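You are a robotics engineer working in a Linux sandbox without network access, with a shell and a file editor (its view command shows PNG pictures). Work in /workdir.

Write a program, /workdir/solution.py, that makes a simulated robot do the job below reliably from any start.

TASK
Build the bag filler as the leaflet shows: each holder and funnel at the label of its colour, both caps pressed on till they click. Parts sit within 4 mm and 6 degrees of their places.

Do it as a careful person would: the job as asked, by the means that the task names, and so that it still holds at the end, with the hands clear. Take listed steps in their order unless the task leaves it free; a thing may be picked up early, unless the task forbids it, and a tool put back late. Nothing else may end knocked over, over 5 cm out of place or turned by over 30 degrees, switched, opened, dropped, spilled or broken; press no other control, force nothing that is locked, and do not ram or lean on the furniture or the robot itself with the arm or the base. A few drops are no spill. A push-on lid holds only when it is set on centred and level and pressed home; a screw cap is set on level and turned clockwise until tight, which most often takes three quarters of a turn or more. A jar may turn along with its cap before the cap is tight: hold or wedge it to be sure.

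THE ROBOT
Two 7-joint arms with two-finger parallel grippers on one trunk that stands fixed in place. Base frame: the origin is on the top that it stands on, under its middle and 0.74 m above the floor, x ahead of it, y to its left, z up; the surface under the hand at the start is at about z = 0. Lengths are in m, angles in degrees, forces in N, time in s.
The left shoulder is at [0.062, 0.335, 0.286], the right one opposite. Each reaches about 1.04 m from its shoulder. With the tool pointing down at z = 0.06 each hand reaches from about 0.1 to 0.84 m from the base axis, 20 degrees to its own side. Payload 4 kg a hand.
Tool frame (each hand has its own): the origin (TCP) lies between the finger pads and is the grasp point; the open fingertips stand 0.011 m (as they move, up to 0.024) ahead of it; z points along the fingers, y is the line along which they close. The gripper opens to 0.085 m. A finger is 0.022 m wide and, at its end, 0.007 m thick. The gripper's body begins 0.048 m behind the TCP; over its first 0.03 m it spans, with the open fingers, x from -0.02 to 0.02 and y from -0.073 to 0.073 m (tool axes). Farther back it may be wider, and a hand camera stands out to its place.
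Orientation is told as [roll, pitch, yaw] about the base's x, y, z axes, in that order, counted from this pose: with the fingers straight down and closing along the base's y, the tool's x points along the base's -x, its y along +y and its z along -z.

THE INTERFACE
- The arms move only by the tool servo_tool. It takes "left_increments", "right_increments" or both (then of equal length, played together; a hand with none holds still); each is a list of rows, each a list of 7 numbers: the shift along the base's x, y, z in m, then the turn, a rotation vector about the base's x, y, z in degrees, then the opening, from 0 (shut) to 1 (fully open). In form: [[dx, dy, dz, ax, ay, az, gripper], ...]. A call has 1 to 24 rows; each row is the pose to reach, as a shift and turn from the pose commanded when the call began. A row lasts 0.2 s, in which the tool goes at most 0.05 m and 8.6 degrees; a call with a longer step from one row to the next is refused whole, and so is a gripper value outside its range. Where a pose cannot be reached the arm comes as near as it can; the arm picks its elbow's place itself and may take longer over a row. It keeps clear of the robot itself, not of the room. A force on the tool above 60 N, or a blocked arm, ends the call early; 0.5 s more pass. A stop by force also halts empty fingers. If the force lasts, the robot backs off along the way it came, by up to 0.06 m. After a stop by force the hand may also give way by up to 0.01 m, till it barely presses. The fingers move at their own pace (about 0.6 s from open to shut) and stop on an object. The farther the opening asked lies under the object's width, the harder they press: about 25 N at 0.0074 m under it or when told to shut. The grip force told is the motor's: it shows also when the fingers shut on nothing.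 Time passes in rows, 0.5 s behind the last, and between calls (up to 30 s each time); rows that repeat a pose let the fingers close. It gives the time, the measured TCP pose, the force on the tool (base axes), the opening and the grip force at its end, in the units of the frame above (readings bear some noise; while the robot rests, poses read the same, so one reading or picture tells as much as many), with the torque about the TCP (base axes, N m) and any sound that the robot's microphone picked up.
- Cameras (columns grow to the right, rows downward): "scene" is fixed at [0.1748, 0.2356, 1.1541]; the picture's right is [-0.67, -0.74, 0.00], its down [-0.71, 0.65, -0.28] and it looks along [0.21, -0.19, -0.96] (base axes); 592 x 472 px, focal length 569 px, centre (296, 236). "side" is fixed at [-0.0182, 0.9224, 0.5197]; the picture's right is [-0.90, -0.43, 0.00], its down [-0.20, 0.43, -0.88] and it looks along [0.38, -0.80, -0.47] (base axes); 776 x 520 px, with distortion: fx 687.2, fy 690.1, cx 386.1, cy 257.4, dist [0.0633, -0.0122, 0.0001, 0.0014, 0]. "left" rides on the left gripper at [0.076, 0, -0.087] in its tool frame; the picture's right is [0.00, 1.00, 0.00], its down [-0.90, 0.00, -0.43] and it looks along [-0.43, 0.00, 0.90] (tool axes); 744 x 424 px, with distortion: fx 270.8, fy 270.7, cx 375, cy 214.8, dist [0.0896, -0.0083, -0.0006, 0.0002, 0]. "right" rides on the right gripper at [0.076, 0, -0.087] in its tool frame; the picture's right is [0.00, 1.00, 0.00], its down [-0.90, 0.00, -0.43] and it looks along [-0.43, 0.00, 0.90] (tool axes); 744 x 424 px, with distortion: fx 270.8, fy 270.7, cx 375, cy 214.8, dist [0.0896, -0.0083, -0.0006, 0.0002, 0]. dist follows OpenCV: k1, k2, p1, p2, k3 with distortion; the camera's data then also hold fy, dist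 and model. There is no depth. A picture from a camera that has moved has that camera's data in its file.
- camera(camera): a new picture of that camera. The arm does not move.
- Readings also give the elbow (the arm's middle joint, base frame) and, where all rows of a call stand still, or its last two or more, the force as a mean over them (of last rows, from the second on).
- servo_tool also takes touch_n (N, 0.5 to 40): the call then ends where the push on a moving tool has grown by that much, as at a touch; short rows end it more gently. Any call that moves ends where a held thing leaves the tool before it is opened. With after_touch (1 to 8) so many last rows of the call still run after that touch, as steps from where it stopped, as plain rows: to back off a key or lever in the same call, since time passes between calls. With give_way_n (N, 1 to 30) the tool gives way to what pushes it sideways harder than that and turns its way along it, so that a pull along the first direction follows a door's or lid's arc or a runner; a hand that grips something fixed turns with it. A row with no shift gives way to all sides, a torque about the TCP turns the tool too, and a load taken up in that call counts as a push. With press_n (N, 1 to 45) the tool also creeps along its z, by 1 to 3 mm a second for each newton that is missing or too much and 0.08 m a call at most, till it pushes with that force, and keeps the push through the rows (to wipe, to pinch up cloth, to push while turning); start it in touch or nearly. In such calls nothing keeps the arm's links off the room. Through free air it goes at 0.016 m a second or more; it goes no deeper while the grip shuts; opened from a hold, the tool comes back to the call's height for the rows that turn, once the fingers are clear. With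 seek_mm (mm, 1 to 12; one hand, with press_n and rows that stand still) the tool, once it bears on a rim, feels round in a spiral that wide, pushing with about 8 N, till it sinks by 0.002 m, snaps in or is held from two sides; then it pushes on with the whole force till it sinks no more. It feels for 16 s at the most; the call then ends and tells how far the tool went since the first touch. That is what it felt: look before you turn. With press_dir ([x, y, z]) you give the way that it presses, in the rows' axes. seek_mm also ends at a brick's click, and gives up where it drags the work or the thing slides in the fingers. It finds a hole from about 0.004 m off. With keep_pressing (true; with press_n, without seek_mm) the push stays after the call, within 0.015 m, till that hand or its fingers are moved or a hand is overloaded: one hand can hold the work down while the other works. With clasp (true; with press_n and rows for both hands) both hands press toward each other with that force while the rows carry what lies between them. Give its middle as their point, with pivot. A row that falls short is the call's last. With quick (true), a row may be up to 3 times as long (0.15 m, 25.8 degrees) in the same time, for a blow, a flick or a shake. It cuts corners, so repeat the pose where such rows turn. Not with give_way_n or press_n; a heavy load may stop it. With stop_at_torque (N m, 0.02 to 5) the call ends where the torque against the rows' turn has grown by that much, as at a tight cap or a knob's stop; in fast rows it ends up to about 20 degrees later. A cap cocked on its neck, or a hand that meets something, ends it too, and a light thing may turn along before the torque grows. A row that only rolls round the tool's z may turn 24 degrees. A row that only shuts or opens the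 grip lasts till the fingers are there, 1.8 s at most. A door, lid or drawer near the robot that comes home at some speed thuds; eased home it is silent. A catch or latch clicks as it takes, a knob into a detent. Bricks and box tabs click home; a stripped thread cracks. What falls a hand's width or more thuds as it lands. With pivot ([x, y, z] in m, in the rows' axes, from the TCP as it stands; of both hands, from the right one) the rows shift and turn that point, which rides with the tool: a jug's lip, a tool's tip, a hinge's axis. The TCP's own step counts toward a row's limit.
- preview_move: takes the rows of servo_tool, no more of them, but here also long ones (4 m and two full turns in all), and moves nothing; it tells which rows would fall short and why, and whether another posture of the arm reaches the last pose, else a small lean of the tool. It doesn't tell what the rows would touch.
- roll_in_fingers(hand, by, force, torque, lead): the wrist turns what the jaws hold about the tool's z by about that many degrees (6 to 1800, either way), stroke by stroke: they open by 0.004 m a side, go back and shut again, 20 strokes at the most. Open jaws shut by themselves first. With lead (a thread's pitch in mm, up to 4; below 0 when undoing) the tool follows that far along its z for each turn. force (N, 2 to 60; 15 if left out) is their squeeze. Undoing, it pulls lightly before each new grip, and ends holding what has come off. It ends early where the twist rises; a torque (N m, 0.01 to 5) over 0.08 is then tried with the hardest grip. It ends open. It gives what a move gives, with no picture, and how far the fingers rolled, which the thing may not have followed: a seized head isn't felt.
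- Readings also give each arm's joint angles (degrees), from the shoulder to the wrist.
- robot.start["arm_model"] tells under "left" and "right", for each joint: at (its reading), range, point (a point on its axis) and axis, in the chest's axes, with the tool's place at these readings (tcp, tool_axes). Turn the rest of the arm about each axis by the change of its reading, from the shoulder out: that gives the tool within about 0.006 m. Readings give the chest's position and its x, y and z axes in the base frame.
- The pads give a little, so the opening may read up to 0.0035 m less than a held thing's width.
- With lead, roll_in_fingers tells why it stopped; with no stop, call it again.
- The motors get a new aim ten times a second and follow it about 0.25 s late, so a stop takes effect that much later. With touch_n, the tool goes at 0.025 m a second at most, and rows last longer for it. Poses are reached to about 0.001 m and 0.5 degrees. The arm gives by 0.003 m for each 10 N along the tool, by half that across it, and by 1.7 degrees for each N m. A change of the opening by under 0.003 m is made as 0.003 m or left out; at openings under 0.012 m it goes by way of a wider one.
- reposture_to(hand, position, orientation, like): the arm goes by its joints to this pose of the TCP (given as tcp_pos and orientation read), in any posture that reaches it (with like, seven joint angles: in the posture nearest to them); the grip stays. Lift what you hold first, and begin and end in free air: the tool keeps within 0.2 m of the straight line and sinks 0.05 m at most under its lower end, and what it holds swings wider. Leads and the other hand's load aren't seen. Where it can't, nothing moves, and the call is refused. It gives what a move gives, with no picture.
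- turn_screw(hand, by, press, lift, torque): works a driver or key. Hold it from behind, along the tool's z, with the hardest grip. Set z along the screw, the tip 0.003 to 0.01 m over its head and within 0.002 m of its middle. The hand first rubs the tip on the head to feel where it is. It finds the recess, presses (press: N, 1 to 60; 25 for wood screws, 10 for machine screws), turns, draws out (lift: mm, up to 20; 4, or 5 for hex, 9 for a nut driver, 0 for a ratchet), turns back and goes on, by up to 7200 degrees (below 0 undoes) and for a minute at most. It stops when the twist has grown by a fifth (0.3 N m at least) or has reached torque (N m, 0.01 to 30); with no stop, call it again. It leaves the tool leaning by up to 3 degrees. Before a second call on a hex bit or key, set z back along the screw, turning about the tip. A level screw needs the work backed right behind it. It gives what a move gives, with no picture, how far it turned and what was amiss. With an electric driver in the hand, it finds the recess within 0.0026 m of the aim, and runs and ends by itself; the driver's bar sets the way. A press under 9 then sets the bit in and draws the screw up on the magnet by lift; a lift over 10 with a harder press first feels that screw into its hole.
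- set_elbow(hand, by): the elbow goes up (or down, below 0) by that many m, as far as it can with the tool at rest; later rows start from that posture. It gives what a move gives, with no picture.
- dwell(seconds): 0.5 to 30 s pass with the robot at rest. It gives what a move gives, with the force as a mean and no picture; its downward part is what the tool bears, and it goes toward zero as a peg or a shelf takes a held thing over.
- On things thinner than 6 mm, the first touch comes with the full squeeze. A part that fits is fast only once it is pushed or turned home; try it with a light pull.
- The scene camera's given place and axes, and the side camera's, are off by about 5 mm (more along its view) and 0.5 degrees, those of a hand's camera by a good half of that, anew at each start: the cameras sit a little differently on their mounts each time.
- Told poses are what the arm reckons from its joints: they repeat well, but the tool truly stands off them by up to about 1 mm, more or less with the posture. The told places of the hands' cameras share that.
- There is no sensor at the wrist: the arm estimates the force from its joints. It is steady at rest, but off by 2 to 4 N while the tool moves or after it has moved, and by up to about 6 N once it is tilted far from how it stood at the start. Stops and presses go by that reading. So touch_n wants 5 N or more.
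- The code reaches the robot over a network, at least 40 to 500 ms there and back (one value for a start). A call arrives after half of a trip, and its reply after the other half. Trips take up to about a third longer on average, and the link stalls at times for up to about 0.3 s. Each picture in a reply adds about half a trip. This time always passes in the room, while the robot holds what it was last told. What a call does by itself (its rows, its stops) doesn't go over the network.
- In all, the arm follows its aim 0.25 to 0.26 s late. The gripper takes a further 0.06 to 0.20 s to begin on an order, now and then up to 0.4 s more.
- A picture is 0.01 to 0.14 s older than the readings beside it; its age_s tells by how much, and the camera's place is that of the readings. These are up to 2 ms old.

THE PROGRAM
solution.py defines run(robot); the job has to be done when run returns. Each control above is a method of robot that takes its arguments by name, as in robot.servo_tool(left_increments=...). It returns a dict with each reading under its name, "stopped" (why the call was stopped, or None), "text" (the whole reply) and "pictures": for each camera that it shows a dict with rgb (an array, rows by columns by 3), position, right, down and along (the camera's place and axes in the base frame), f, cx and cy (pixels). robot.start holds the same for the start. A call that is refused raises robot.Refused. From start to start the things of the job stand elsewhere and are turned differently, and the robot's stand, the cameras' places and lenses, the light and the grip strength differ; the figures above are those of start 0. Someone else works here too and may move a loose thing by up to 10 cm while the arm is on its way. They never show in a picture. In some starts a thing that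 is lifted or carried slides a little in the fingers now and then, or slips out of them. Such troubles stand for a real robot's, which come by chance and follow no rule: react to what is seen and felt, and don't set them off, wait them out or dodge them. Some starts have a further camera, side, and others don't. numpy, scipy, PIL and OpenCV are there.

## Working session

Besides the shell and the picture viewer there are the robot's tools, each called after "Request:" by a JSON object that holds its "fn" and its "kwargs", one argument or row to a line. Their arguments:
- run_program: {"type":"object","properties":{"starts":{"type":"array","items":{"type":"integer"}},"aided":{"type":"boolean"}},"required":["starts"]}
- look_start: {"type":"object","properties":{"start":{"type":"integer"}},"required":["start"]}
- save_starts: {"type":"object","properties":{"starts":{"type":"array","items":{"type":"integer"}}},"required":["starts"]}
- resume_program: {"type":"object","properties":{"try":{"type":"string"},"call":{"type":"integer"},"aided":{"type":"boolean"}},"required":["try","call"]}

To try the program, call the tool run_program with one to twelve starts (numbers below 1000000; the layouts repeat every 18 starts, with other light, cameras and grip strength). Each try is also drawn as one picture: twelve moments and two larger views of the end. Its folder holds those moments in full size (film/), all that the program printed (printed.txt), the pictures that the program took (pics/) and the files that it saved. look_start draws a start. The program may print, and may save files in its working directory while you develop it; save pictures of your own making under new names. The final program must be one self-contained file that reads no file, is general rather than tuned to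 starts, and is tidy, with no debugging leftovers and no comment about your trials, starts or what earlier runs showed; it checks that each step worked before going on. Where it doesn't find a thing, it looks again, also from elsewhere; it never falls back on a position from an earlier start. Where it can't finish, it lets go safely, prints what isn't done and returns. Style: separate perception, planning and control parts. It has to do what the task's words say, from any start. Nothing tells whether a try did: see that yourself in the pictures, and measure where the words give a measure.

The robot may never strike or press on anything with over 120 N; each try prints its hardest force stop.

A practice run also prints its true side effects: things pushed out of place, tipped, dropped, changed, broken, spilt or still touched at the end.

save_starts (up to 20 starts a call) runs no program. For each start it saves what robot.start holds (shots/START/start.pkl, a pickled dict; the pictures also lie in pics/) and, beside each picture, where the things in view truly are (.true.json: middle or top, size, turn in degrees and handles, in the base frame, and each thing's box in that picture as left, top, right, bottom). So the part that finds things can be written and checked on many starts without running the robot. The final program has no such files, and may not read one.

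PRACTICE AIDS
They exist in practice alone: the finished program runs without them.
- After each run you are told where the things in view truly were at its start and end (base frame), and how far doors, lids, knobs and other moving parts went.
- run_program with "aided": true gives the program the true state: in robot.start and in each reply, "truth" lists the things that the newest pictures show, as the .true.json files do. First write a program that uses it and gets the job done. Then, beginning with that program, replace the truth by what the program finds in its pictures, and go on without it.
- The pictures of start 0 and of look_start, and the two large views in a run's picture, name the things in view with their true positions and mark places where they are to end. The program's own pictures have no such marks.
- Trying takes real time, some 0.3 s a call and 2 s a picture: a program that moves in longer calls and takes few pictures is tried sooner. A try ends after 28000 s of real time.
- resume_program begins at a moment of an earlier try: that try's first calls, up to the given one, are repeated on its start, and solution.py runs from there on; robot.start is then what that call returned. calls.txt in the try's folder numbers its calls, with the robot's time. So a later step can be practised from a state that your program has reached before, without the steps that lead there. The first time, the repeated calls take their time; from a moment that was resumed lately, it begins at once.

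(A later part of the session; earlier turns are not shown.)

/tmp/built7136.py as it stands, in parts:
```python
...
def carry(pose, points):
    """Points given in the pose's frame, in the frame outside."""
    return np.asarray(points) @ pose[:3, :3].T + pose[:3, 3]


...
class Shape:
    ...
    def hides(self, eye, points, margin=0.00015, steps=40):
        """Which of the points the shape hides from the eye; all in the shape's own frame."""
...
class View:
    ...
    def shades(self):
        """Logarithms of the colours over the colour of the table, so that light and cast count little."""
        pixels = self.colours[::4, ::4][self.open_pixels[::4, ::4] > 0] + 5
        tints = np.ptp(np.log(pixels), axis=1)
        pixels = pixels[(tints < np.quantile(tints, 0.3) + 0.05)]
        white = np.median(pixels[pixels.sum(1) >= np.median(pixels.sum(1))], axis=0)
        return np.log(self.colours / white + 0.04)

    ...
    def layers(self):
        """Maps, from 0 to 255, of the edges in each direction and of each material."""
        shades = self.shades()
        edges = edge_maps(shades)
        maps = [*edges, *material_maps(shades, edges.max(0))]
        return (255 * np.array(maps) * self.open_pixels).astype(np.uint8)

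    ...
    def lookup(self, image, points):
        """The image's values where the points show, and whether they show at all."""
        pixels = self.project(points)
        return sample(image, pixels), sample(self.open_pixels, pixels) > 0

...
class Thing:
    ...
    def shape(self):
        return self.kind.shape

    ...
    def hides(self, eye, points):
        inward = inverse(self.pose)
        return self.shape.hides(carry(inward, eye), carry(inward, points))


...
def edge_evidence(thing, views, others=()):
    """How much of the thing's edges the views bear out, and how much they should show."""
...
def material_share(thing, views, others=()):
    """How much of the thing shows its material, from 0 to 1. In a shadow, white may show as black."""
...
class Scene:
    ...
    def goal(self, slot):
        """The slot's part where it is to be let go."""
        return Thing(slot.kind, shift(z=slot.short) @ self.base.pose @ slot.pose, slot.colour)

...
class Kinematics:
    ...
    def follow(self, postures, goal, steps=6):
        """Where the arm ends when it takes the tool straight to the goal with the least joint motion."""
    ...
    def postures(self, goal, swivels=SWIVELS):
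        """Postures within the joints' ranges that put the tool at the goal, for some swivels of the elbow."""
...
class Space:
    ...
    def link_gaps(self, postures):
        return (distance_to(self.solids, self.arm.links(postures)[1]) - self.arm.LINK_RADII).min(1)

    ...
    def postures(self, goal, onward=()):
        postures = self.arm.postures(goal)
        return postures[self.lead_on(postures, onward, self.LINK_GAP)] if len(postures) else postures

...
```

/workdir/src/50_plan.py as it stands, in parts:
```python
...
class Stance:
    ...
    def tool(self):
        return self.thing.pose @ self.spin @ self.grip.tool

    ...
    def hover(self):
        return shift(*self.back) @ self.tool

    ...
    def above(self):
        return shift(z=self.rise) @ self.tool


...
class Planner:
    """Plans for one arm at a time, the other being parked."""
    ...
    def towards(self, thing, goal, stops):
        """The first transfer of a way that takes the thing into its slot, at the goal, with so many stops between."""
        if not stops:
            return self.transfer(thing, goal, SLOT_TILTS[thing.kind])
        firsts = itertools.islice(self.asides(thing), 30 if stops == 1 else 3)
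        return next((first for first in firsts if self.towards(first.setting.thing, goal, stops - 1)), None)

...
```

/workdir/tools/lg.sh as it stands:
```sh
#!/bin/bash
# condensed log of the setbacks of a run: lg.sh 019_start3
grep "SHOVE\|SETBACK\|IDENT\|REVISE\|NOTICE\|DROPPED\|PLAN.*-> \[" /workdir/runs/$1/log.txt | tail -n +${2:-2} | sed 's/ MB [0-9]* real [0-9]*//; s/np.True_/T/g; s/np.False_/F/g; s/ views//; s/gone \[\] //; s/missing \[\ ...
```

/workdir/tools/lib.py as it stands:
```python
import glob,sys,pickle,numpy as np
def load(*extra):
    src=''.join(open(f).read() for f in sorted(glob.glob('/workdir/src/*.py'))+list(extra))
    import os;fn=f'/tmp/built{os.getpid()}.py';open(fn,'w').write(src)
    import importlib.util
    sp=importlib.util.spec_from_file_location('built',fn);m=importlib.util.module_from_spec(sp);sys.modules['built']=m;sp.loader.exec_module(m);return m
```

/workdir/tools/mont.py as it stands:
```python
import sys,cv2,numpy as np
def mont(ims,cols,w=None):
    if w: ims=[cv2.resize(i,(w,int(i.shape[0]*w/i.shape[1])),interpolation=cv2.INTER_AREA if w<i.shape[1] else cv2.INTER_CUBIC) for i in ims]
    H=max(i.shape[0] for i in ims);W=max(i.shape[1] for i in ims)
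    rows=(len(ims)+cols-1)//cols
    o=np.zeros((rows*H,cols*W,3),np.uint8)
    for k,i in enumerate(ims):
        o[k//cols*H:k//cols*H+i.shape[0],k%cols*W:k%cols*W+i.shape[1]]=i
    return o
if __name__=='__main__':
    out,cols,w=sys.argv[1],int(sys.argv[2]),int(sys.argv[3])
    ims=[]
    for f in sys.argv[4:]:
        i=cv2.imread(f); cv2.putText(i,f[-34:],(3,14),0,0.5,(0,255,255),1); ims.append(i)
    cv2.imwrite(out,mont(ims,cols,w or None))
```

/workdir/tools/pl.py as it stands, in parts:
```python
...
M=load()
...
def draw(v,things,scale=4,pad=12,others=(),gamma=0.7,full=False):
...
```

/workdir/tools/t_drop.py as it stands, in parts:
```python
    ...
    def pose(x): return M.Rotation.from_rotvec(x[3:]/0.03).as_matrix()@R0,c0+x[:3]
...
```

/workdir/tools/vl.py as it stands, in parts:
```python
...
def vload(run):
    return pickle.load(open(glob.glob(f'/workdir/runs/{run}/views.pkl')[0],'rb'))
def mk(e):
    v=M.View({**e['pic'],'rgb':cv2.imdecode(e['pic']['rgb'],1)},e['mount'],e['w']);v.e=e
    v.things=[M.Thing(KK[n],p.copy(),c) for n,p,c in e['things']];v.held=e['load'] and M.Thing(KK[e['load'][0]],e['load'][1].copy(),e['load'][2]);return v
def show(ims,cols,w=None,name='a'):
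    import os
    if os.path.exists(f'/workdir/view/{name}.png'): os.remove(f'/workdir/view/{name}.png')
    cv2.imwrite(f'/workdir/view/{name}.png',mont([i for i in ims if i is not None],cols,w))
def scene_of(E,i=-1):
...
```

```bash
cd /workdir; cat tools/vl.py tools/pl.py; n=$(grep -n "PLAN call 366" runs/019_start9/log.txt | cut -d: -f1); sed -n "$n,$((n+30))p" runs/019_start9/log.txt | cut -c1-200
```

```text
from pl import *
KK={k.name:k for k in vars(M).values() if isinstance(k,M.Kind)}
def vload(run):
    return pickle.load(open(glob.glob(f'/workdir/runs/{run}/views.pkl')[0],'rb'))
def mk(e):
    v=M.View({**e['pic'],'rgb':cv2.imdecode(e['pic']['rgb'],1)},e['mount'],e['w']);v.e=e
    v.things=[M.Thing(KK[n],p.copy(),c) for n,p,c in e['things']];v.held=e['load'] and M.Thing(KK[e['load'][0]],e['load'][1].copy(),e['load'][2]);return v
def show(ims,cols,w=None,name='a'):
    import os
    if os.path.exists(f'/workdir/view/{name}.png'): os.remove(f'/workdir/view/{name}.png')
    cv2.imwrite(f'/workdir/view/{name}.png',mont([i for i in ims if i is not None],cols,w))
def scene_of(E,i=-1):
    V=[mk(e) for e in E[:18]];room=M.read_room(V);T=mk(E[i]).things
    s=M.Scene.__new__(M.Scene);s.room=room;s.base=T[0];s.steps=M.leaflet_steps(M.label_colours(s.base,V)[1]);s.slots=[x for st in s.steps for x in st]
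    s.fixtures=T[1:4];s.loose=[];s.seated={};s.alarms=M.Counter()
    for t in T[4:]:
        sl=[x for x in s.slots if s.is_in(t,x) and x not in s.seated]
        if sl: s.seated[sl[0]]=t
        else: s.loose.append(t)
    return s
"""perception test helpers"""
import sys;sys.path.insert(0,'/workdir/tools')
from lib import *
import cv2,time,glob
from mont import mont
M=load()
KN={'filler base':'BASE','funnel deck':'DECK','locking cap':'CAP','upright':'UPRIGHT','stopper':'STOPPER','funnel board':'FUNNEL_BOARD','filler frame board':'FRAME_BOARD','filler leaflet':'LEAFLET'}
def kind_of(t): return getattr(M,KN.get(t['name']) or t['name'].split()[-1].upper())
def views_of(path):
    L=pickle.load(open(path,'rb'));mounts={h:np.eye(4) for h in M.HANDS};V=[]
    for e in L:
        if e['hand'] not in mounts: continue
        v=M.View(e['pic'],mounts[e['hand']],e['w'][e['hand']]);v.tag=e['tag'];v.hand=e['hand'];v.truth=e['truth'];V.append(v)
    return V,mounts
def all_truth(V):
    a={}
    for v in V:
        for t in v.truth or []: a[t['name'],tuple(t['centre'])]=t
    return list(a.values())
def tthing(t):
    k=kind_of(t);c=t['name'].split()[0]
    return M.Thing(k,M.shift(*t['centre'][:2],t['foot_top_z'][0])@M.turn(M.Z,t['yaw'])@k.shape.resting(k.tips[0]),c if c in M.COLOURS else '')
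def draw(v,things,scale=4,pad=12,others=(),gamma=0.7,full=False):
    S=[M.Sighting(v,t,[o for o in list(things)+list(others) if o is not t]) for t in things];S=[s for s in S if len(s)]
    if not S and not full: return None
    if full: lo=np.zeros(2,int);hi=np.array([744,424])
    else: px=np.vstack([s.in_picture()[0] for s in S]);lo=np.maximum(px.min(0)-pad,0).astype(int);hi=(px.max(0)+pad).astype(int)
    im=v.rgb[lo[1]:hi[1],lo[0]:hi[0],::-1]
    if scale>20: scale=min(8,scale/max(im.shape[:2]))
    im=cv2.resize(im,None,fx=scale,fy=scale,interpolation=cv2.INTER_CUBIC);im=(255*(im/255)**gamma).astype('uint8')
    for s in S:
        for p,a,r in zip(s.in_picture()[0],s.agreement(),s.rim):
            q=(p-lo+0.5)*scale-0.5;cv2.circle(im,(int(round(q[0])),int(round(q[1]))),1 if r and scale>1.5 else 0,(255,0,255) if a<0.4 else (255,255,0),-1)
    return im
PLAN call 366 brown upright [0.492 0.478 0.006] -> [0.132 0.768 0.006] left grip 4 tilts 0/0 cpu 12 MB 433 real 892
   367 servo l 22  t973 [494.2, 463.8, 124.0] F [-1.6, 0.5, 2.3] w 32.3  
   368 repos l 0  t975 [495.0, 463.8, 124.4] F [-2.8, -0.2, 2.2] w 32.3  
   369 servo l 6  t977 [499.8, 507.2, 95.5] F [-2.8, 0.0, 1.5] w 32.3  
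   370 servo l 2  t979 [499.8, 507.3, 95.7] F [-2.9, 0.0, 1.4] w 78.7  
   371 LOOK l view 93 take
      followed upright 0.0 moved [-0.1, -0.4, -0.0] 0.1 err[-0.7, -0.2, 0.2] tilt 90.2/90 dyaw 57.3
SETBACK the upright is not as it was seen before
   372 servo l 24  t985 [494.8, 503.8, 82.5] F [-1.4, 0.7, 1.2] w 78.7  
   373 servo l 14  t989 [499.7, 498.1, 77.8] F [-0.7, 0.6, 0.7] w 78.7  
   374 LOOK l view 94 views_from
   375 servo l 16  t994 [473.5, 487.3, 78.0] F [-1.5, 0.3, 1.4] w 78.7  
   376 LOOK l view 95 views_from
   377 servo l 16  t998 [483.3, 459.2, 78.8] F [-3.3, -2.0, 1.4] w 78.7  
   378 LOOK l view 96 views_from
   379 servo l 14  t1003 [505.1, 468.8, 76.2] F [-2.0, -1.8, 0.1] w 78.7  
   380 repos l 0  t1005 [504.8, 467.5, 76.2] F [-1.1, -0.2, 0.3] w 78.7  
   381 servo l 4  t1006 [510.6, 467.6, 78.8] F [-1.8, 0.1, 1.4] w 78.7  
   382 LOOK l view 97 views_from
IDENT upright True 4 views [0.492 0.478 0.006] sup 0.72 err[-0.6, -0.1, 0.3] tilt 90.3/90 dyaw 56.6 cpu 3
REVISE 4 views cpu 0 gone [] new [] missing []
PLAN call 382 brown upright [0.492 0.478 0.006] -> [0.132 0.768 0.006] left grip 4 tilts 0/0 cpu 12 MB 433 real 962
   383 servo l 14  t1026 [499.5, 507.8, 95.6] F [-1.7, -1.2, 1.5] w 78.7  
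   384 servo l 2  t1027 [499.7, 507.7, 95.6] F [-1.8, -1.3, 1.6] w 78.7  
   385 LOOK l view 98 take
      followed upright 0.02 moved [-0.3, -0.0, -0.0] 0.1 err[-0.9, -0.1, 0.3] tilt 90.2/90 dyaw 64.0
SETBACK the upright is not as it was seen before
   386 servo l 24  t1034 [494.3, 502.9, 81.2] F [-2.7, -0.4, 1.6] w 78.7  
   387 servo l 14  t1037 [500.0, 497.7, 78.3] F [-1.2, 0.1, 2.2] w 78.7  
   388 LOOK l view 99 views_from
   389 servo l 16  t1042 [473.7, 487.3, 78.4] F [-2.6, -0.4, 1.8] w 78.7  
```

```bash
cd /workdir; cat tools/lib.py | head -30; cat > tools/t_b.py <<'E'
from vl import *
E=vload('019_start9')
ims=[]
for i in (93,94,98):
    v=mk(E[i]);t=min([t for t in v.things if t.kind is M.UPRIGHT],key=lambda t:t.pose[2,3])
    print(i,M.edge_evidence(t,[v]),M.material_share(t,[v]))
    ims.append(draw(v,[t],1,full=True,gamma=1))
    ims.append(cv2.cvtColor(v.layers[M.DIRECTIONS+3],cv2.COLOR_GRAY2BGR))
show(ims,2)
E
cd tools; export OMP_NUM_THREADS=1; python3 t_b.py
```

```text
import glob,sys,pickle,numpy as np
def load(*extra):
    src=''.join(open(f).read() for f in sorted(glob.glob('/workdir/src/*.py'))+list(extra))
    import os;fn=f'/tmp/built{os.getpid()}.py';open(fn,'w').write(src)
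    import importlib.util
    sp=importlib.util.spec_from_file_location('built',fn);m=importlib.util.module_from_spec(sp);sys.modules['built']=m;sp.loader.exec_module(m);return m
93 (np.float64(145.70562893430065), np.float64(192.38391676169664)) 0.0
94 (np.float64(174.7187136883214), np.float64(232.80893453645632)) 0.17245337159253946
98 (np.float64(147.99396577520514), np.float64(194.33400203728138)) 0.010903873744619801
```

View /workdir/view/a.png

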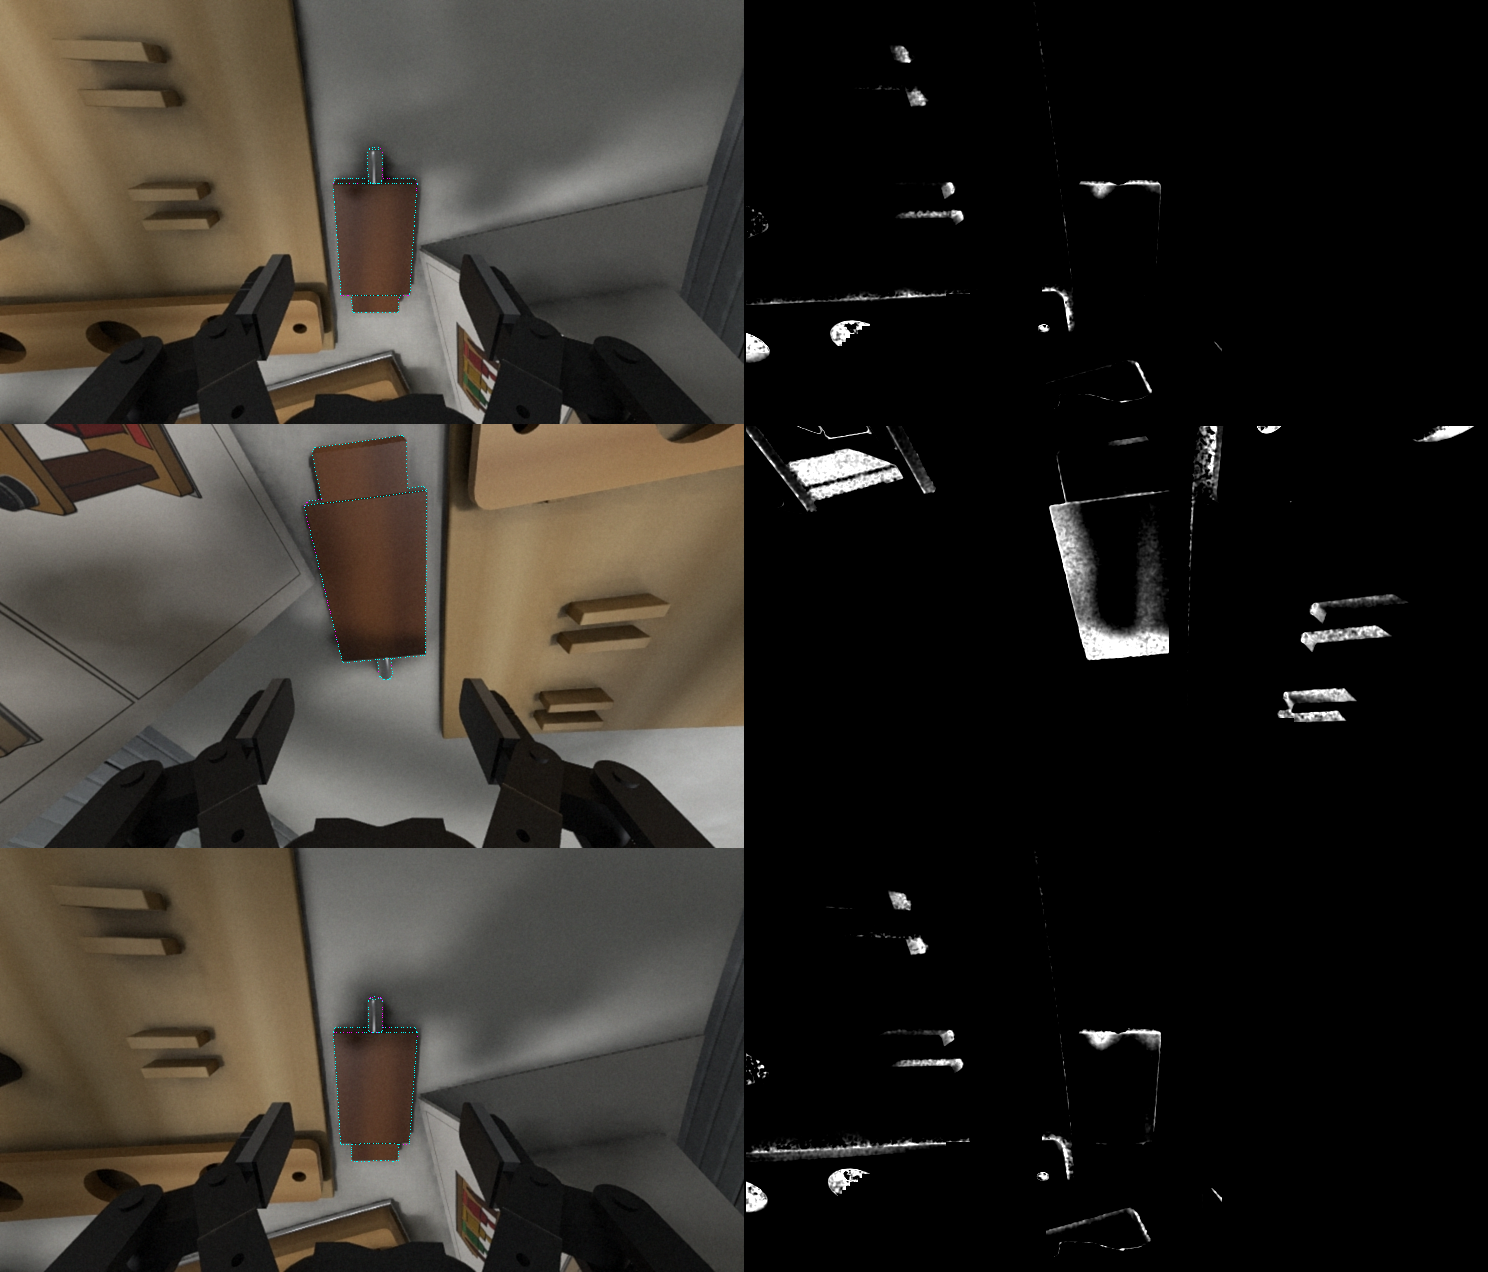

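```bash
cd /workdir/tools; cat > t_col.py <<'E'
from vl import *
import os
D={}
rng=np.random.default_rng(0)
for run in sorted(os.listdir('/workdir/runs')):
    if not os.path.exists(f'/workdir/runs/{run}/views.pkl') or run<'016': continue
    E=vload(run);idx=[i for i in range(24,len(E))];idx=rng.permutation(idx)[:45]
    for i in idx:
        v=mk(E[i]);sh=cv2.GaussianBlur(v.shades(),(0,0),0.8);r,g,b=cv2.split(sh);F=np.dstack([r-g,g-b,np.maximum(r,g)])
        T=v.things+([v.held] if v.held else [])
        for t in T:
            if t.kind in (M.LEAFLET,M.CAP,M.STOPPER) or np.linalg.norm(t.middle-v.eye)>0.45 or t.colour=='green': continue
            o=[x for x in T if x is not t]
            e,p=M.edge_evidence(t,[v],o)
            if t.kind not in M.BOARDS and (p<30 or e/p<0.55): continue
            pts=M.carry(t.pose,t.shape.core if t.kind is not M.UPRIGHT else t.shape.core[t.shape.core[:,2]<0.112]);val,shown=v.lookup(F,pts)
            for x in o:
                if x.kind not in M.BOARDS or t.kind in M.BOARDS: shown&=~x.hides(v.eye,pts)
            name=t.kind.name+(' lying' if abs(t.pose[2,2])<0.5 else '') if t.kind is M.UPRIGHT else t.colour or ('board' if t.kind in M.BOARDS else t.kind.name)
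            D.setdefault(name,[]).append(np.c_[val[shown],np.full(shown.sum(),hash(run)%1000)])
    print(run,flush=True);del E
D={k:np.vstack(v) for k,v in D.items()};pickle.dump(D,open('/tmp/col.pkl','wb'))
E
export OMP_NUM_THREADS=1; time python3 t_col.py; cat > /tmp/p.py <<'E'
import pickle,numpy as np,cv2
D=pickle.load(open('/tmp/col.pkl','rb'))
C={'upright':(255,0,0),'upright lying':(255,0,255),'red':(0,0,255),'yellow':(0,200,200),'board':(0,160,0),'deck':(120,120,120),'base':(200,200,0)}
im=np.full((700,1500,3),255,'uint8')
for k in ('board','deck','base','red','yellow','upright','upright lying'):
    d=D[k];print(k,len(d),np.quantile(d[:,:3],[.05,.5,.95],axis=0).round(2).T.tolist())
    d=d[np.random.permutation(len(d))[:3000]]
    for w,s,l,_ in d:
        cv2.circle(im,(int(100+w*450),int(600-s*450)),1,C[k],-1);cv2.circle(im,(int(1100+(w-0.7*s)*350),int(150-l*200)),1,C[k],-1)
for x in np.arange(0,1.4,.2): cv2.putText(im,'%.1f'%x,(int(100+x*450),690),0,.4,0);cv2.putText(im,'%.1f'%x,(5,int(600-x*450)),0,.4,0)
for x in np.arange(-.8,1.1,.2): cv2.putText(im,'|%.1f'%x,(int(1100+x*350),690),0,.4,0)
for x in np.arange(-2.5,.6,.5): cv2.putText(im,'_%.1f'%x,(780,int(150-x*200)),0,.4,0)
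cv2.imwrite('/workdir/view/b.png',im)
E
python3 /tmp/p.py
```

```text
016_start0
016_start1
016_start14
016_start2
016_start5
016_start7
018_start10
018_start12
018_start13
018_start3
018_start4
018_start7
019_start11
019_start15
019_start17
019_start6
019_start8
019_start9
board 10676 [[0.13, 0.16, 0.22], [0.24, 0.3, 0.4], [-0.99, -0.15, 0.08]]
deck 5499 [[0.18, 0.23, 0.31], [0.23, 0.37, 0.54], [-1.2, -0.24, 0.04]]
base 6099 [[-0.04, 0.24, 0.31], [0.2, 0.38, 0.63], [-1.3, -0.48, -0.06]]
red 12633 [[0.45, 0.92, 1.44], [-0.01, 0.13, 0.48], [-1.84, -0.76, -0.16]]
yellow 11468 [[0.19, 0.27, 0.43], [0.52, 1.21, 1.9], [-1.58, -0.63, -0.06]]
upright 6321 [[0.12, 0.31, 0.5], [0.07, 0.31, 0.59], [-1.88, -1.11, -0.64]]
upright lying 1617 [[0.18, 0.38, 0.46], [0.04, 0.27, 0.42], [-1.26, -0.78, -0.2]]
real	1m14.003s
user	1m8.200s
sys	0m5.609s
```

View /workdir/view/b.png

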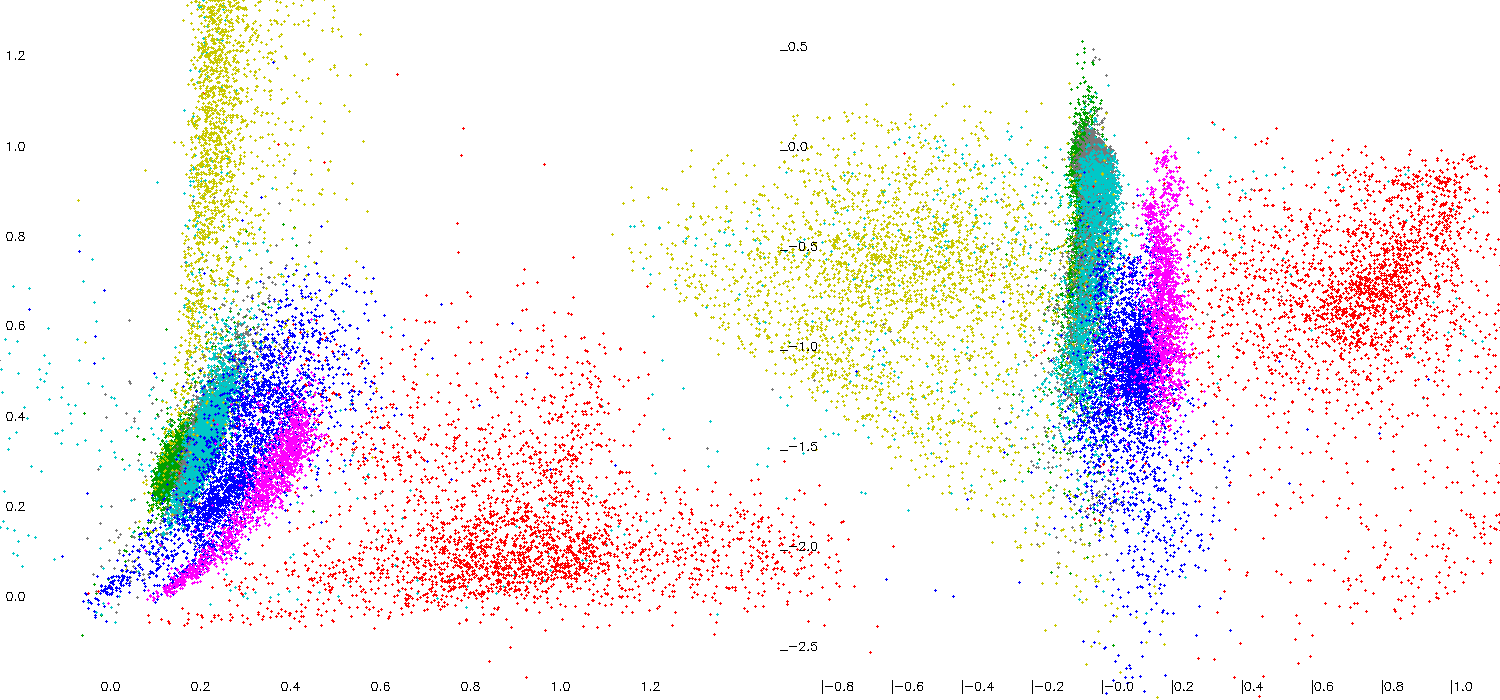

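```bash
cd /workdir/tools; cat > t_b.py <<'E'
from vl import *
E=vload('019_start8')
s=scene_of(E,33)
g=[t for t in s.loose if t.kind is M.HOLDER and t.colour=='green'][0]
slot=[x for x in s.slots if x.name=='green holder'][0]
P=M.Planner(s,[g]);tr=P.towards(g,s.goal(slot),0);a=tr.taking
print(a.hover.round(4),a.tool.round(4),a.above[:3,3])
sp=P.spaces['right']
Q=sp.postures(a.hover,[a.tool,a.above]);print(Q.round(1))
for q in Q:
    r=q
    for p in (a.tool,a.above):
        r,ok=sp.arm.follow(r,p);print('   ',r.round(1),ok,sp.link_gaps(r))
for i in range(34,48): print(i,E[i]['tag'],E[i]['hand'],E[i]['q']['right'].round(1),E[i]['tool'][:3,3].round(4))
E
export OMP_NUM_THREADS=1; python3 t_b.py; cd ..; sed -n 196,262p runs/019_start8/log.txt | cut -c1-150; grep -n "^12[5-8]\|^ *12[5-8]" runs/019_start8/calls.txt | cut -c1-400
```

```text
[[ 0.9642  0.0595 -0.2584  0.2254]
 [ 0.0575 -0.9982 -0.0154 -0.3004]
 [-0.2588  0.     -0.9659  0.1258]
 [ 0.      0.      0.      1.    ]] [[ 0.9642  0.0595 -0.2584  0.2073]
 [ 0.0575 -0.9982 -0.0154 -0.3015]
 [-0.2588  0.     -0.9659  0.0581]
 [ 0.      0.      0.      1.    ]] [ 0.20731145 -0.30150151  0.15814563]
[[ -45.8   61.9 -100.8  136.    47.5   78.4  -83.1]
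 [ -48.5   47.2  -89.   136.    41.8   65.1  -67.4]]
    [[-40.6  67.9 -88.8 143.9  61.6  70.3 -92.5]] [ True] [0.03599958]
    [[ -49.    57.9 -107.7  135.6   40.3   80.3  -82. ]] [ True] [0.02355159]
    [[-39.2  52.4 -74.  144.   57.6  52.8 -79.6]] [ True] [0.05074196]
    [[-54.6  43.4 -97.5 135.6  34.8  68.7 -64.5]] [ True] [0.05062598]
34 take right [-67.2  37.8 -72.7 129.2  34.2  58.7 -50.9] [ 0.2626 -0.3818  0.1258]
35 _grasp right [-58.   44.  -59.9 136.8  47.4  45.7 -61.9] [ 0.2452 -0.3757  0.0576]
36 _lined_up right [  81.9   31.    19.4  110.5  -23.    26.4 -160. ] [0.2449 0.1289 0.1085]
37 _lined_up right [  81.7   34.2   19.5  111.6  -29.    22.8 -154.3] [0.2456 0.1293 0.0818]
38 confirm right [  87.5   26.8   26.5  112.2  -24.4   30.5 -158.5] [0.2371 0.1112 0.1363]
39 take right [-115.2  -38.   -91.6  135.5  -34.2   63.3 -127.7] [ 0.2267 -0.3009  0.1301]
40 _grasp right [-125.6  -44.2 -106.   143.8  -49.2   50.9 -115. ] [ 0.2077 -0.2993  0.0622]
41 views_from right [-61.7 -19.9 -55.3 143.2 -21.2  50.7 -96.3] [ 0.2072 -0.2879  0.1683]
42 views_from right [-51.4  31.6 -56.1 138.1  15.   45.3 -50.8] [ 0.1994 -0.2998  0.1094]
43 views_from right [ -55.3   25.5 -101.   138.8   30.6   60.9  -11. ] [ 0.2053 -0.2932  0.1695]
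44 views_from right [  2.2 -26.4 -23.5 141.5  -1.7  58.4 119. ] [ 0.1767 -0.282   0.2147]
45 take left [-20.6 -12.   -4.5 124.   -0.8  67.9   1.4] [ 0.1973 -0.2535  0.1181]
46 _grasp left [-20.6 -12.   -4.5 124.   -0.8  67.9   1.4] [ 0.1986 -0.2879  0.0574]
47 _lined_up left [-20.5 -12.   -4.5 124.   -0.8  67.9   1.4] [0.4075 0.0672 0.1077]
   167 servo r 6 {'touch_n': 12.0} t365 [242.0, 123.1, 87.7] F [-3.0, 0.9, -0.3] w 72.0  
   168 servo r 4  t366 [237.1, 111.2, 136.3] F [-2.1, -1.8, -0.2] w 72.0  
   169 LOOK r view 38 confirm
      followed holder 0.8 moved [-0.5, -1.2, -0.0] 0.9 err[0.2, -0.6, 0.1] tilt 0.8/0 dyaw -0.3
PLAN call 169 green holder [ 0.201 -0.302  0.034] -> green holder right grip 3 tilts 15/15 cpu 1 MB 402 real 300
   170 servo r 13  t372 [196.8, -205.6, 113.6] F [0.0, -1.2, -1.3] w 72.0  
   171 repos r 0  t374 [197.5, -206.1, 112.8] F [-0.8, -0.6, 1.1] w 72.0  
   172 servo r 5  t376 [215.9, -263.3, 117.9] F [-0.7, -0.2, -1.9] w 72.0  
   173 repos r 0  t378 [215.6, -263.8, 117.5] F [-1.2, 0.7, -1.1] w 72.0  
   174 servo r 8  t380 [226.5, -299.8, 125.0] F [-0.9, -0.9, 0.0] w 72.0  
   175 repos r 0  t382 [226.5, -299.9, 125.3] F [-2.3, -1.0, 0.2] w 72.0  
   176 servo r 3  t384 [225.4, -300.3, 125.8] F [-1.6, -0.4, 0.5] w 72.0  
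   177 repos r 0  t385 [225.5, -300.3, 125.8] F [-1.6, -0.9, 0.1] w 72.0  
   178 servo r 2  t386 [225.4, -300.3, 125.8] F [-1.6, -0.9, 0.1] w 72.0  
   179 repos r 0  t387 [225.4, -300.3, 125.8] F [-1.6, -0.9, 0.1] w 72.0  
   180 servo r 2  t388 [225.4, -300.3, 125.8] F [-1.6, -1.0, 0.0] w 72.0  
   181 repos r 0  t389 [225.4, -300.3, 125.8] F [-1.6, -1.0, 0.0] w 72.0  
   182 servo r 2  t390 [225.4, -300.3, 125.8] F [-1.6, -0.9, 0.0] w 72.0  
   183 repos r 0  t391 [225.4, -300.3, 125.8] F [-1.6, -1.0, 0.0] w 72.0  
SETBACK the right arm found no way
PLAN call 183 green holder [ 0.201 -0.302  0.034] -> green holder right grip 3 tilts 15/15 cpu 0 MB 402 real 311
   184 servo r 2  t393 [225.4, -300.3, 125.8] F [-1.5, -1.0, 0.1] w 72.0  
   185 repos r 0  t394 [225.4, -300.3, 125.8] F [-1.6, -0.9, 0.1] w 72.0  
   186 servo r 2  t395 [225.4, -300.3, 125.8] F [-1.5, -0.9, 0.1] w 72.0  
   187 repos r 0  t396 [225.4, -300.3, 125.8] F [-1.6, -0.9, 0.1] w 72.0  
   188 servo r 2  t397 [225.4, -300.3, 125.8] F [-1.6, -0.9, 0.1] w 72.0  
   189 repos r 0  t398 [225.4, -300.3, 125.8] F [-1.7, -1.0, 0.1] w 72.0  
   190 servo r 2  t399 [225.4, -300.3, 125.8] F [-1.6, -0.8, 0.1] w 72.0  
   191 repos r 0  t400 [225.4, -300.3, 125.8] F [-1.6, -0.9, 0.1] w 72.0  
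SETBACK the right arm found no way
PLAN call 191 green holder [ 0.201 -0.302  0.034] -> green holder right grip 4 tilts 15/15 cpu 1 MB 402 real 316
   192 servo r 24  t407 [189.0, -303.4, 182.9] F [-1.0, 0.4, -1.0] w 72.0  
   193 repos r 0  t410 [189.3, -303.7, 183.1] F [0.6, 0.5, 0.0] w 72.0  
   194 servo r 13  t413 [226.7, -300.8, 130.1] F [-1.1, 1.3, -1.8] w 72.0  
   195 servo r 2  t414 [226.7, -300.9, 130.1] F [-1.1, 1.3, -1.8] w 72.0  
   196 LOOK r view 39 take
      followed holder 0.67 moved [-0.3, 1.5, -0.0] 0.5 err[0.6, 1.6, -0.0] tilt 0.1/0 dyaw -0.1
   197 servo r 2  t416 [226.4, -299.1, 128.9] F [-0.7, 1.3, -1.6] w 72.0  
   198 servo r 15 {'touch_n': 6.0} t420 [207.7, -299.3, 62.2] F [-1.1, 0.4, 0.9] w 72.0  
   199 LOOK r view 40 _grasp
      followed holder 0.54 moved [-0.1, -0.1, 0.0] 0.5 err[0.4, 1.4, -0.0] tilt 0.1/0 dyaw -0.6
SETBACK the holder isn't between the fingers
   200 servo r 2  t422 [207.8, -299.3, 62.3] F [-1.1, 0.5, 0.9] w 72.0  
   201 servo r 5 {'touch_n': 12.0} t423 [213.0, -299.6, 81.0] F [-0.6, 1.7, -0.6] w 72.0  
   202 servo r 4  t425 [225.7, -298.2, 129.4] F [-0.6, 1.3, 0.0] w 72.0  
   203 servo r 11  t428 [207.2, -287.9, 168.3] F [0.0, -0.8, 0.0] w 72.0  
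   204 LOOK r view 41 views_from
   205 servo r 18  t433 [199.4, -299.8, 109.4] F [-3.1, -0.6, 1.0] w 72.0  
   206 LOOK r view 42 views_from
   207 servo r 17  t438 [205.3, -293.2, 169.5] F [-2.0, -0.8, -1.2] w 72.0  
   208 LOOK r view 43 views_from
   209 servo r 4  t441 [188.1, -289.2, 164.7] F [-1.0, 0.6, -0.3] w 72.0  
   210 repos r 0  t443 [188.0, -289.6, 164.6] F [0.5, 0.1, 0.6] w 72.0  
   211 servo r 4  t445 [197.7, -285.6, 169.2] F [1.2, 0.9, 0.9] w 72.0  
   212 repos r 0  t447 [197.9, -286.0, 169.1] F [-0.3, 1.3, -1.5] w 72.0  
   213 servo r 11  t450 [176.7, -282.0, 214.7] F [-2.0, 0.0, -1.0] w 72.0  
   214 LOOK r view 44 views_from
IDENT holder True 4 views [ 0.2   -0.302  0.034] sup 0.72 err[0.1, -0.2, 0.0] tilt 0.0/0 dyaw -0.4 cpu 5
REVISE 4 views cpu 0 gone [] new [] missing []
PLAN call 214 green holder [ 0.2   -0.302  0.034] -> green holder left grip 0 tilts 30/30 cpu 1 MB 402 real 361
   215 servo r 21  t462 [241.9, -339.9, 258.2] F [2.3, 0.7, 0.1] w 72.0  
   216 repos r 0  t464 [241.8, -339.9, 258.6] F [0.5, 0.2, -0.4] w 72.0  
   217 servo r 9  t467 [257.4, -381.8, 269.8] F [-0.8, 0.2, -1.0] w 72.0  
   218 servo l 24  t473 [411.1, -52.9, 174.4] F [0.4, 0.1, -0.3] w 56.1  
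   219 servo l 12  t476 [197.2, -253.5, 118.3] F [0.4, -0.1, -0.9] w 56.1  
   220 servo l 2  t477 [197.3, -253.5, 118.1] F [0.4, -0.1, -0.7] w 56.1  
   221 LOOK l view 45 take
125:125 294.4 s servo_tool
126:126 296.3 s reposture_to
127:127 297.5 s servo_tool
128:128 298.6 s reposture_to
```

```bash
cd /workdir; for s in 15 17 6; do echo "=== $s"; tools/lg.sh 019_start$s 2 170 | tail -32; done
```

```text
=== 15
SETBACK the holder has slipped out of the left hand
REVISE 3 cpu 4 new [('holder', [0.277, -0.108, 0.026], 0.77, 'err[0.8, -1.2, -0.2] tilt 89.7/90 dyaw 19.3', False)] 
IDENT holder True 4 [ 0.277 -0.108  0.026] sup 0.77 err[0.6, -0.9, -0.3] tilt 90.0/90 dyaw -51.5 cpu 5
DROPPED holder [395.8, -69.4, 156.5]
SETBACK the holder has slipped out of the right hand
REVISE 3 cpu 5 new [('holder', [0.266, -0.003, 0.018], 0.87, 'err[0.4, -1.5, 0.3] tilt 89.4/90 dyaw -0.2', False)] 
IDENT holder True 4 [ 0.266 -0.003  0.018] sup 0.80 err[0.4, -0.8, 0.0] tilt 89.6/90 dyaw -0.3 cpu 6
PLAN call 209 green holder [ 0.266 -0.003  0.018] -> [0.196 0.032 0.026] right grip 3 tilts 30/60 cpu 4
SETBACK the holder has slipped out of the right hand
REVISE 3 cpu 1 new [('holder', [0.428, 0.075, 0.047], 0.45, 'err[16.7, 76.0, 2.7] tilt 19.0/0 dyaw 5.1', True)] 
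IDENT holder True 4 [0.437 0.075 0.012] sup 0.54 err[26.5, 76.0, -32.1] tilt 89.7/0 dyaw 0.9 cpu 42
SETBACK no way was found to bring the green holder to its place
IDENT holder False 4 [0.438 0.075 0.01 ] sup 0.00 err[27.3, 76.5, -33.8] tilt 94.1/0 dyaw -89.2 cpu 40
REVISE 4 cpu 4 new [('holder', [0.158, 0.349, 0.023], 0.82, 'err[-4.6, 1.0, -1.0] tilt 83.2/83 dyaw 0.3', False)] 
IDENT holder True 4 [0.162 0.347 0.023] sup 0.80 err[-1.2, -0.7, -0.5] tilt 82.2/83 dyaw -0.2 cpu 7
DROPPED upright [415.2, 293.9, 173.2]
SETBACK the upright has slipped out of the left hand
REVISE 3 cpu 3 new [('upright', [0.411, 0.339, 0.078], 0.72, 'err[0.0, -0.4, 0.0] tilt 0.0/0 dyaw -0.0', False)] 
DROPPED upright [435.1, 133.8, 154.3]
DROPPED deck [341.8, 10.9, 190.5]
SETBACK the deck has slipped out of the left hand
REVISE 3 cpu 10 missing ['deck']
REVISE 21 cpu 25 new [('deck', [0.092, 0.845, 0.035], 0.34, 'err[-245.9, 812.1, 16.8] tilt 0.0/27 dyaw -56.5', False)] 
SETBACK the deck is not as it was seen before
IDENT deck False 4 [0.092 0.845 0.035] sup 0.24 err[-245.9, 812.4, 16.5] tilt 0.0/27 dyaw -56.3 cpu 1
REVISE 4 cpu 8 missing ['deck']
REVISE 22 cpu 25 new [('deck', [0.341, 0.032, 0.011], 0.46, 'err[2.9, -1.4, -7.0] tilt 10.0/27 dyaw 0.5', False)] 
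IDENT deck False 4 [0.339 0.031 0.011] sup 0.38 err[1.0, -1.5, -6.8] tilt 11.7/27 dyaw 0.4 cpu 1
REVISE 26 cpu 27 missing ['deck']
REVISE 44 cpu 44 missing ['deck']
REVISE 62 cpu 64 missing ['deck']
REVISE 80 cpu 73 missing ['deck']
=== 17
IDENT holder True 4 [ 0.241 -0.23   0.034] sup 0.67 err[0.5, 0.2, 0.0] tilt 0.0/0 dyaw -0.0 cpu 3
SETBACK the holder isn't between the fingers
IDENT holder True 4 [ 0.21  -0.309  0.035] sup 0.69 err[-0.3, -1.0, 0.8] tilt 178.5/0 dyaw 0.1 cpu 35
PLAN call 159 red holder [ 0.21  -0.309  0.035] -> [ 0.292 -0.032  0.018] right grip 3 tilts 46/45 cpu 7
IDENT holder True 4 [ 0.292 -0.033  0.018] sup 0.75 err[0.3, 0.3, 0.2] tilt 89.7/90 dyaw -0.4 cpu 5
DROPPED holder [307.0, 116.6, 118.7]
SETBACK the holder has slipped out of the right hand
REVISE 3 cpu 5 new [('holder', [0.235, 0.141, 0.026], 0.87, 'err[-0.2, 0.3, -0.2] tilt 89.8/90 dyaw -48.7', False)] 
IDENT holder True 4 [0.235 0.141 0.026] sup 0.83 err[-0.2, 0.3, -0.3] tilt 89.9/90 dyaw -65.3 cpu 5
PLAN call 236 SHOVE holder [0.235 0.141 0.026] right tilt 0 [22.0, -82.1] cpu 25
IDENT holder True 4 [0.251 0.066 0.026] sup 0.82 err[-0.5, 0.0, -0.1] tilt 90.0/90 dyaw 85.1 cpu 5
DROPPED deck [321.4, 80.7, 190.3]
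SETBACK the deck has slipped out of the left hand
REVISE 3 cpu 9 missing ['deck']
REVISE 21 cpu 30 missing ['deck']
REVISE 39 cpu 40 missing ['deck']
REVISE 57 cpu 55 missing ['deck']
=== 6
SETBACK the upright has slipped out of the left hand
REVISE 3 cpu 3 new [('upright', [0.306, 0.298, 0.07], 0.74, 'err[0.7, 0.7, 0.0] tilt 0.0/0 dyaw -0.2', False)] 
DROPPED deck [351.3, 350.1, 97.2]
SETBACK the deck has slipped out of the left hand
REVISE 3 cpu 6 new [('deck', [0.339, 0.384, 0.022], 0.68, 'err[0.2, 0.2, 1.2] tilt 0.0/0 dyaw -0.3', False)] 
DROPPED cap [324.2, 299.1, 161.7]
SETBACK the cap has slipped out of the left hand
REVISE 3 cpu 3 new [('cap', [0.338, 0.318, 0.01], 0.79, 'err[-0.1, 1.3, -0.5] tilt 0.0/0', False)] 
NOTICE [('upright', [0.292, -0.029, 0.077], 'err[0.5, 0.8, 0.6] tilt 0.1/0 dyaw -0.3')]
DROPPED funnel [277.8, -86.7, 242.0]
SETBACK the funnel has slipped out of the right hand
REVISE 3 cpu 12 new [('funnel', [0.276, -0.075, 0.044], 0.66, 'err[0.5, 0.1, -2.0] tilt 15.8/16', True)] 
IDENT funnel True 4 [ 0.276 -0.075  0.044] sup 0.60 err[0.5, -0.1, -2.0] tilt 15.9/16 cpu 2
SETBACK the yellow funnel would not go in
IDENT funnel True 4 [ 0.275 -0.076  0.044] sup 0.54 err[0.2, 0.1, -2.0] tilt 15.7/16 cpu 17
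REVISE 4 cpu 27 gone ['deck', 'cap', 'funnel'] new [('funnel', [0.274, 0.259, 0.067], 0.58, 'err[-14.6, 63.9, -69.2] tilt 105.4/4', T), ('cap', [0.604, -0.123, 0.054], 0.
IDENT funnel False 4 [0.275 0.258 0.067] sup 0.00 err[-14.4, 63.5, -69.3] tilt 105.3/4 cpu 13
IDENT cap False 4 [ 0.614 -0.121  0.04 ] sup 0.30 err[321.8, -99.6, -124.5] tilt 92.4/6 cpu 5
REVISE 12 cpu 236 gone ['upright'] new [('funnel', [0.291, 0.036, 0.147], 0.37, 'err[0.0, 0.4, 0.3] tilt 0.0/4', T), ('cap', [0.051, 0.089, 0.11], 0.56, 'err[-241.5, 109.
IDENT funnel True 4 [0.292 0.036 0.148] sup 0.70 err[0.6, -0.1, 0.8] tilt 4.0/4 cpu 16
IDENT cap False 4 [0.051 0.089 0.111] sup 0.02 err[-240.8, 110.0, -52.7] tilt 37.4/6 cpu 3
REVISE 20 cpu 276 new [('cap', [0.293, -0.02, 0.164], 0.65, 'err[0.8, 0.6, -0.2] tilt 5.7/6', True)] missing ['upright', 'deck']
REVISE 38 cpu 139 new [('upright', [-0.02, 0.537, 0.039], 0.46, 'err[-308.3, 287.7, -37.2] tilt 107.9/3 dyaw 89.3', T)] missing ['deck']
IDENT cap True 4 [ 0.292 -0.021  0.163] sup 0.73 err[0.2, 0.5, -0.6] tilt 6.5/6 cpu 1
IDENT upright False 4 [-0.02   0.537  0.038] sup 0.00 err[-308.4, 287.6, -37.5] tilt 107.3/3 dyaw 88.3 cpu 60
REVISE 46 cpu 146 new [('upright', [0.161, 0.844, 0.094], 0.62, 'err[-126.7, 595.1, 18.1] tilt 37.4/3 dyaw 76.7', True)] missing ['deck']
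IDENT upright False 4 [0.19  0.856 0.029] sup 0.17 err[-97.7, 606.8, -47.3] tilt 90.1/3 dyaw -0.9 cpu 96
REVISE 50 cpu 211 new [('upright', [0.124, 0.536, 0.121], 0.48, 'err[-164.1, 286.8, 44.8] tilt 71.2/3 dyaw 89.0', T)] missing ['deck']
IDENT upright False 4 [0.124 0.536 0.121] sup 0.00 err[-164.1, 287.0, 44.6] tilt 71.4/3 dyaw -89.9 cpu 92
REVISE 54 cpu 260 missing ['upright', 'deck']
REVISE 72 cpu 319 missing ['upright', 'deck']
REVISE 90 cpu 311 missing ['upright', 'deck']
```

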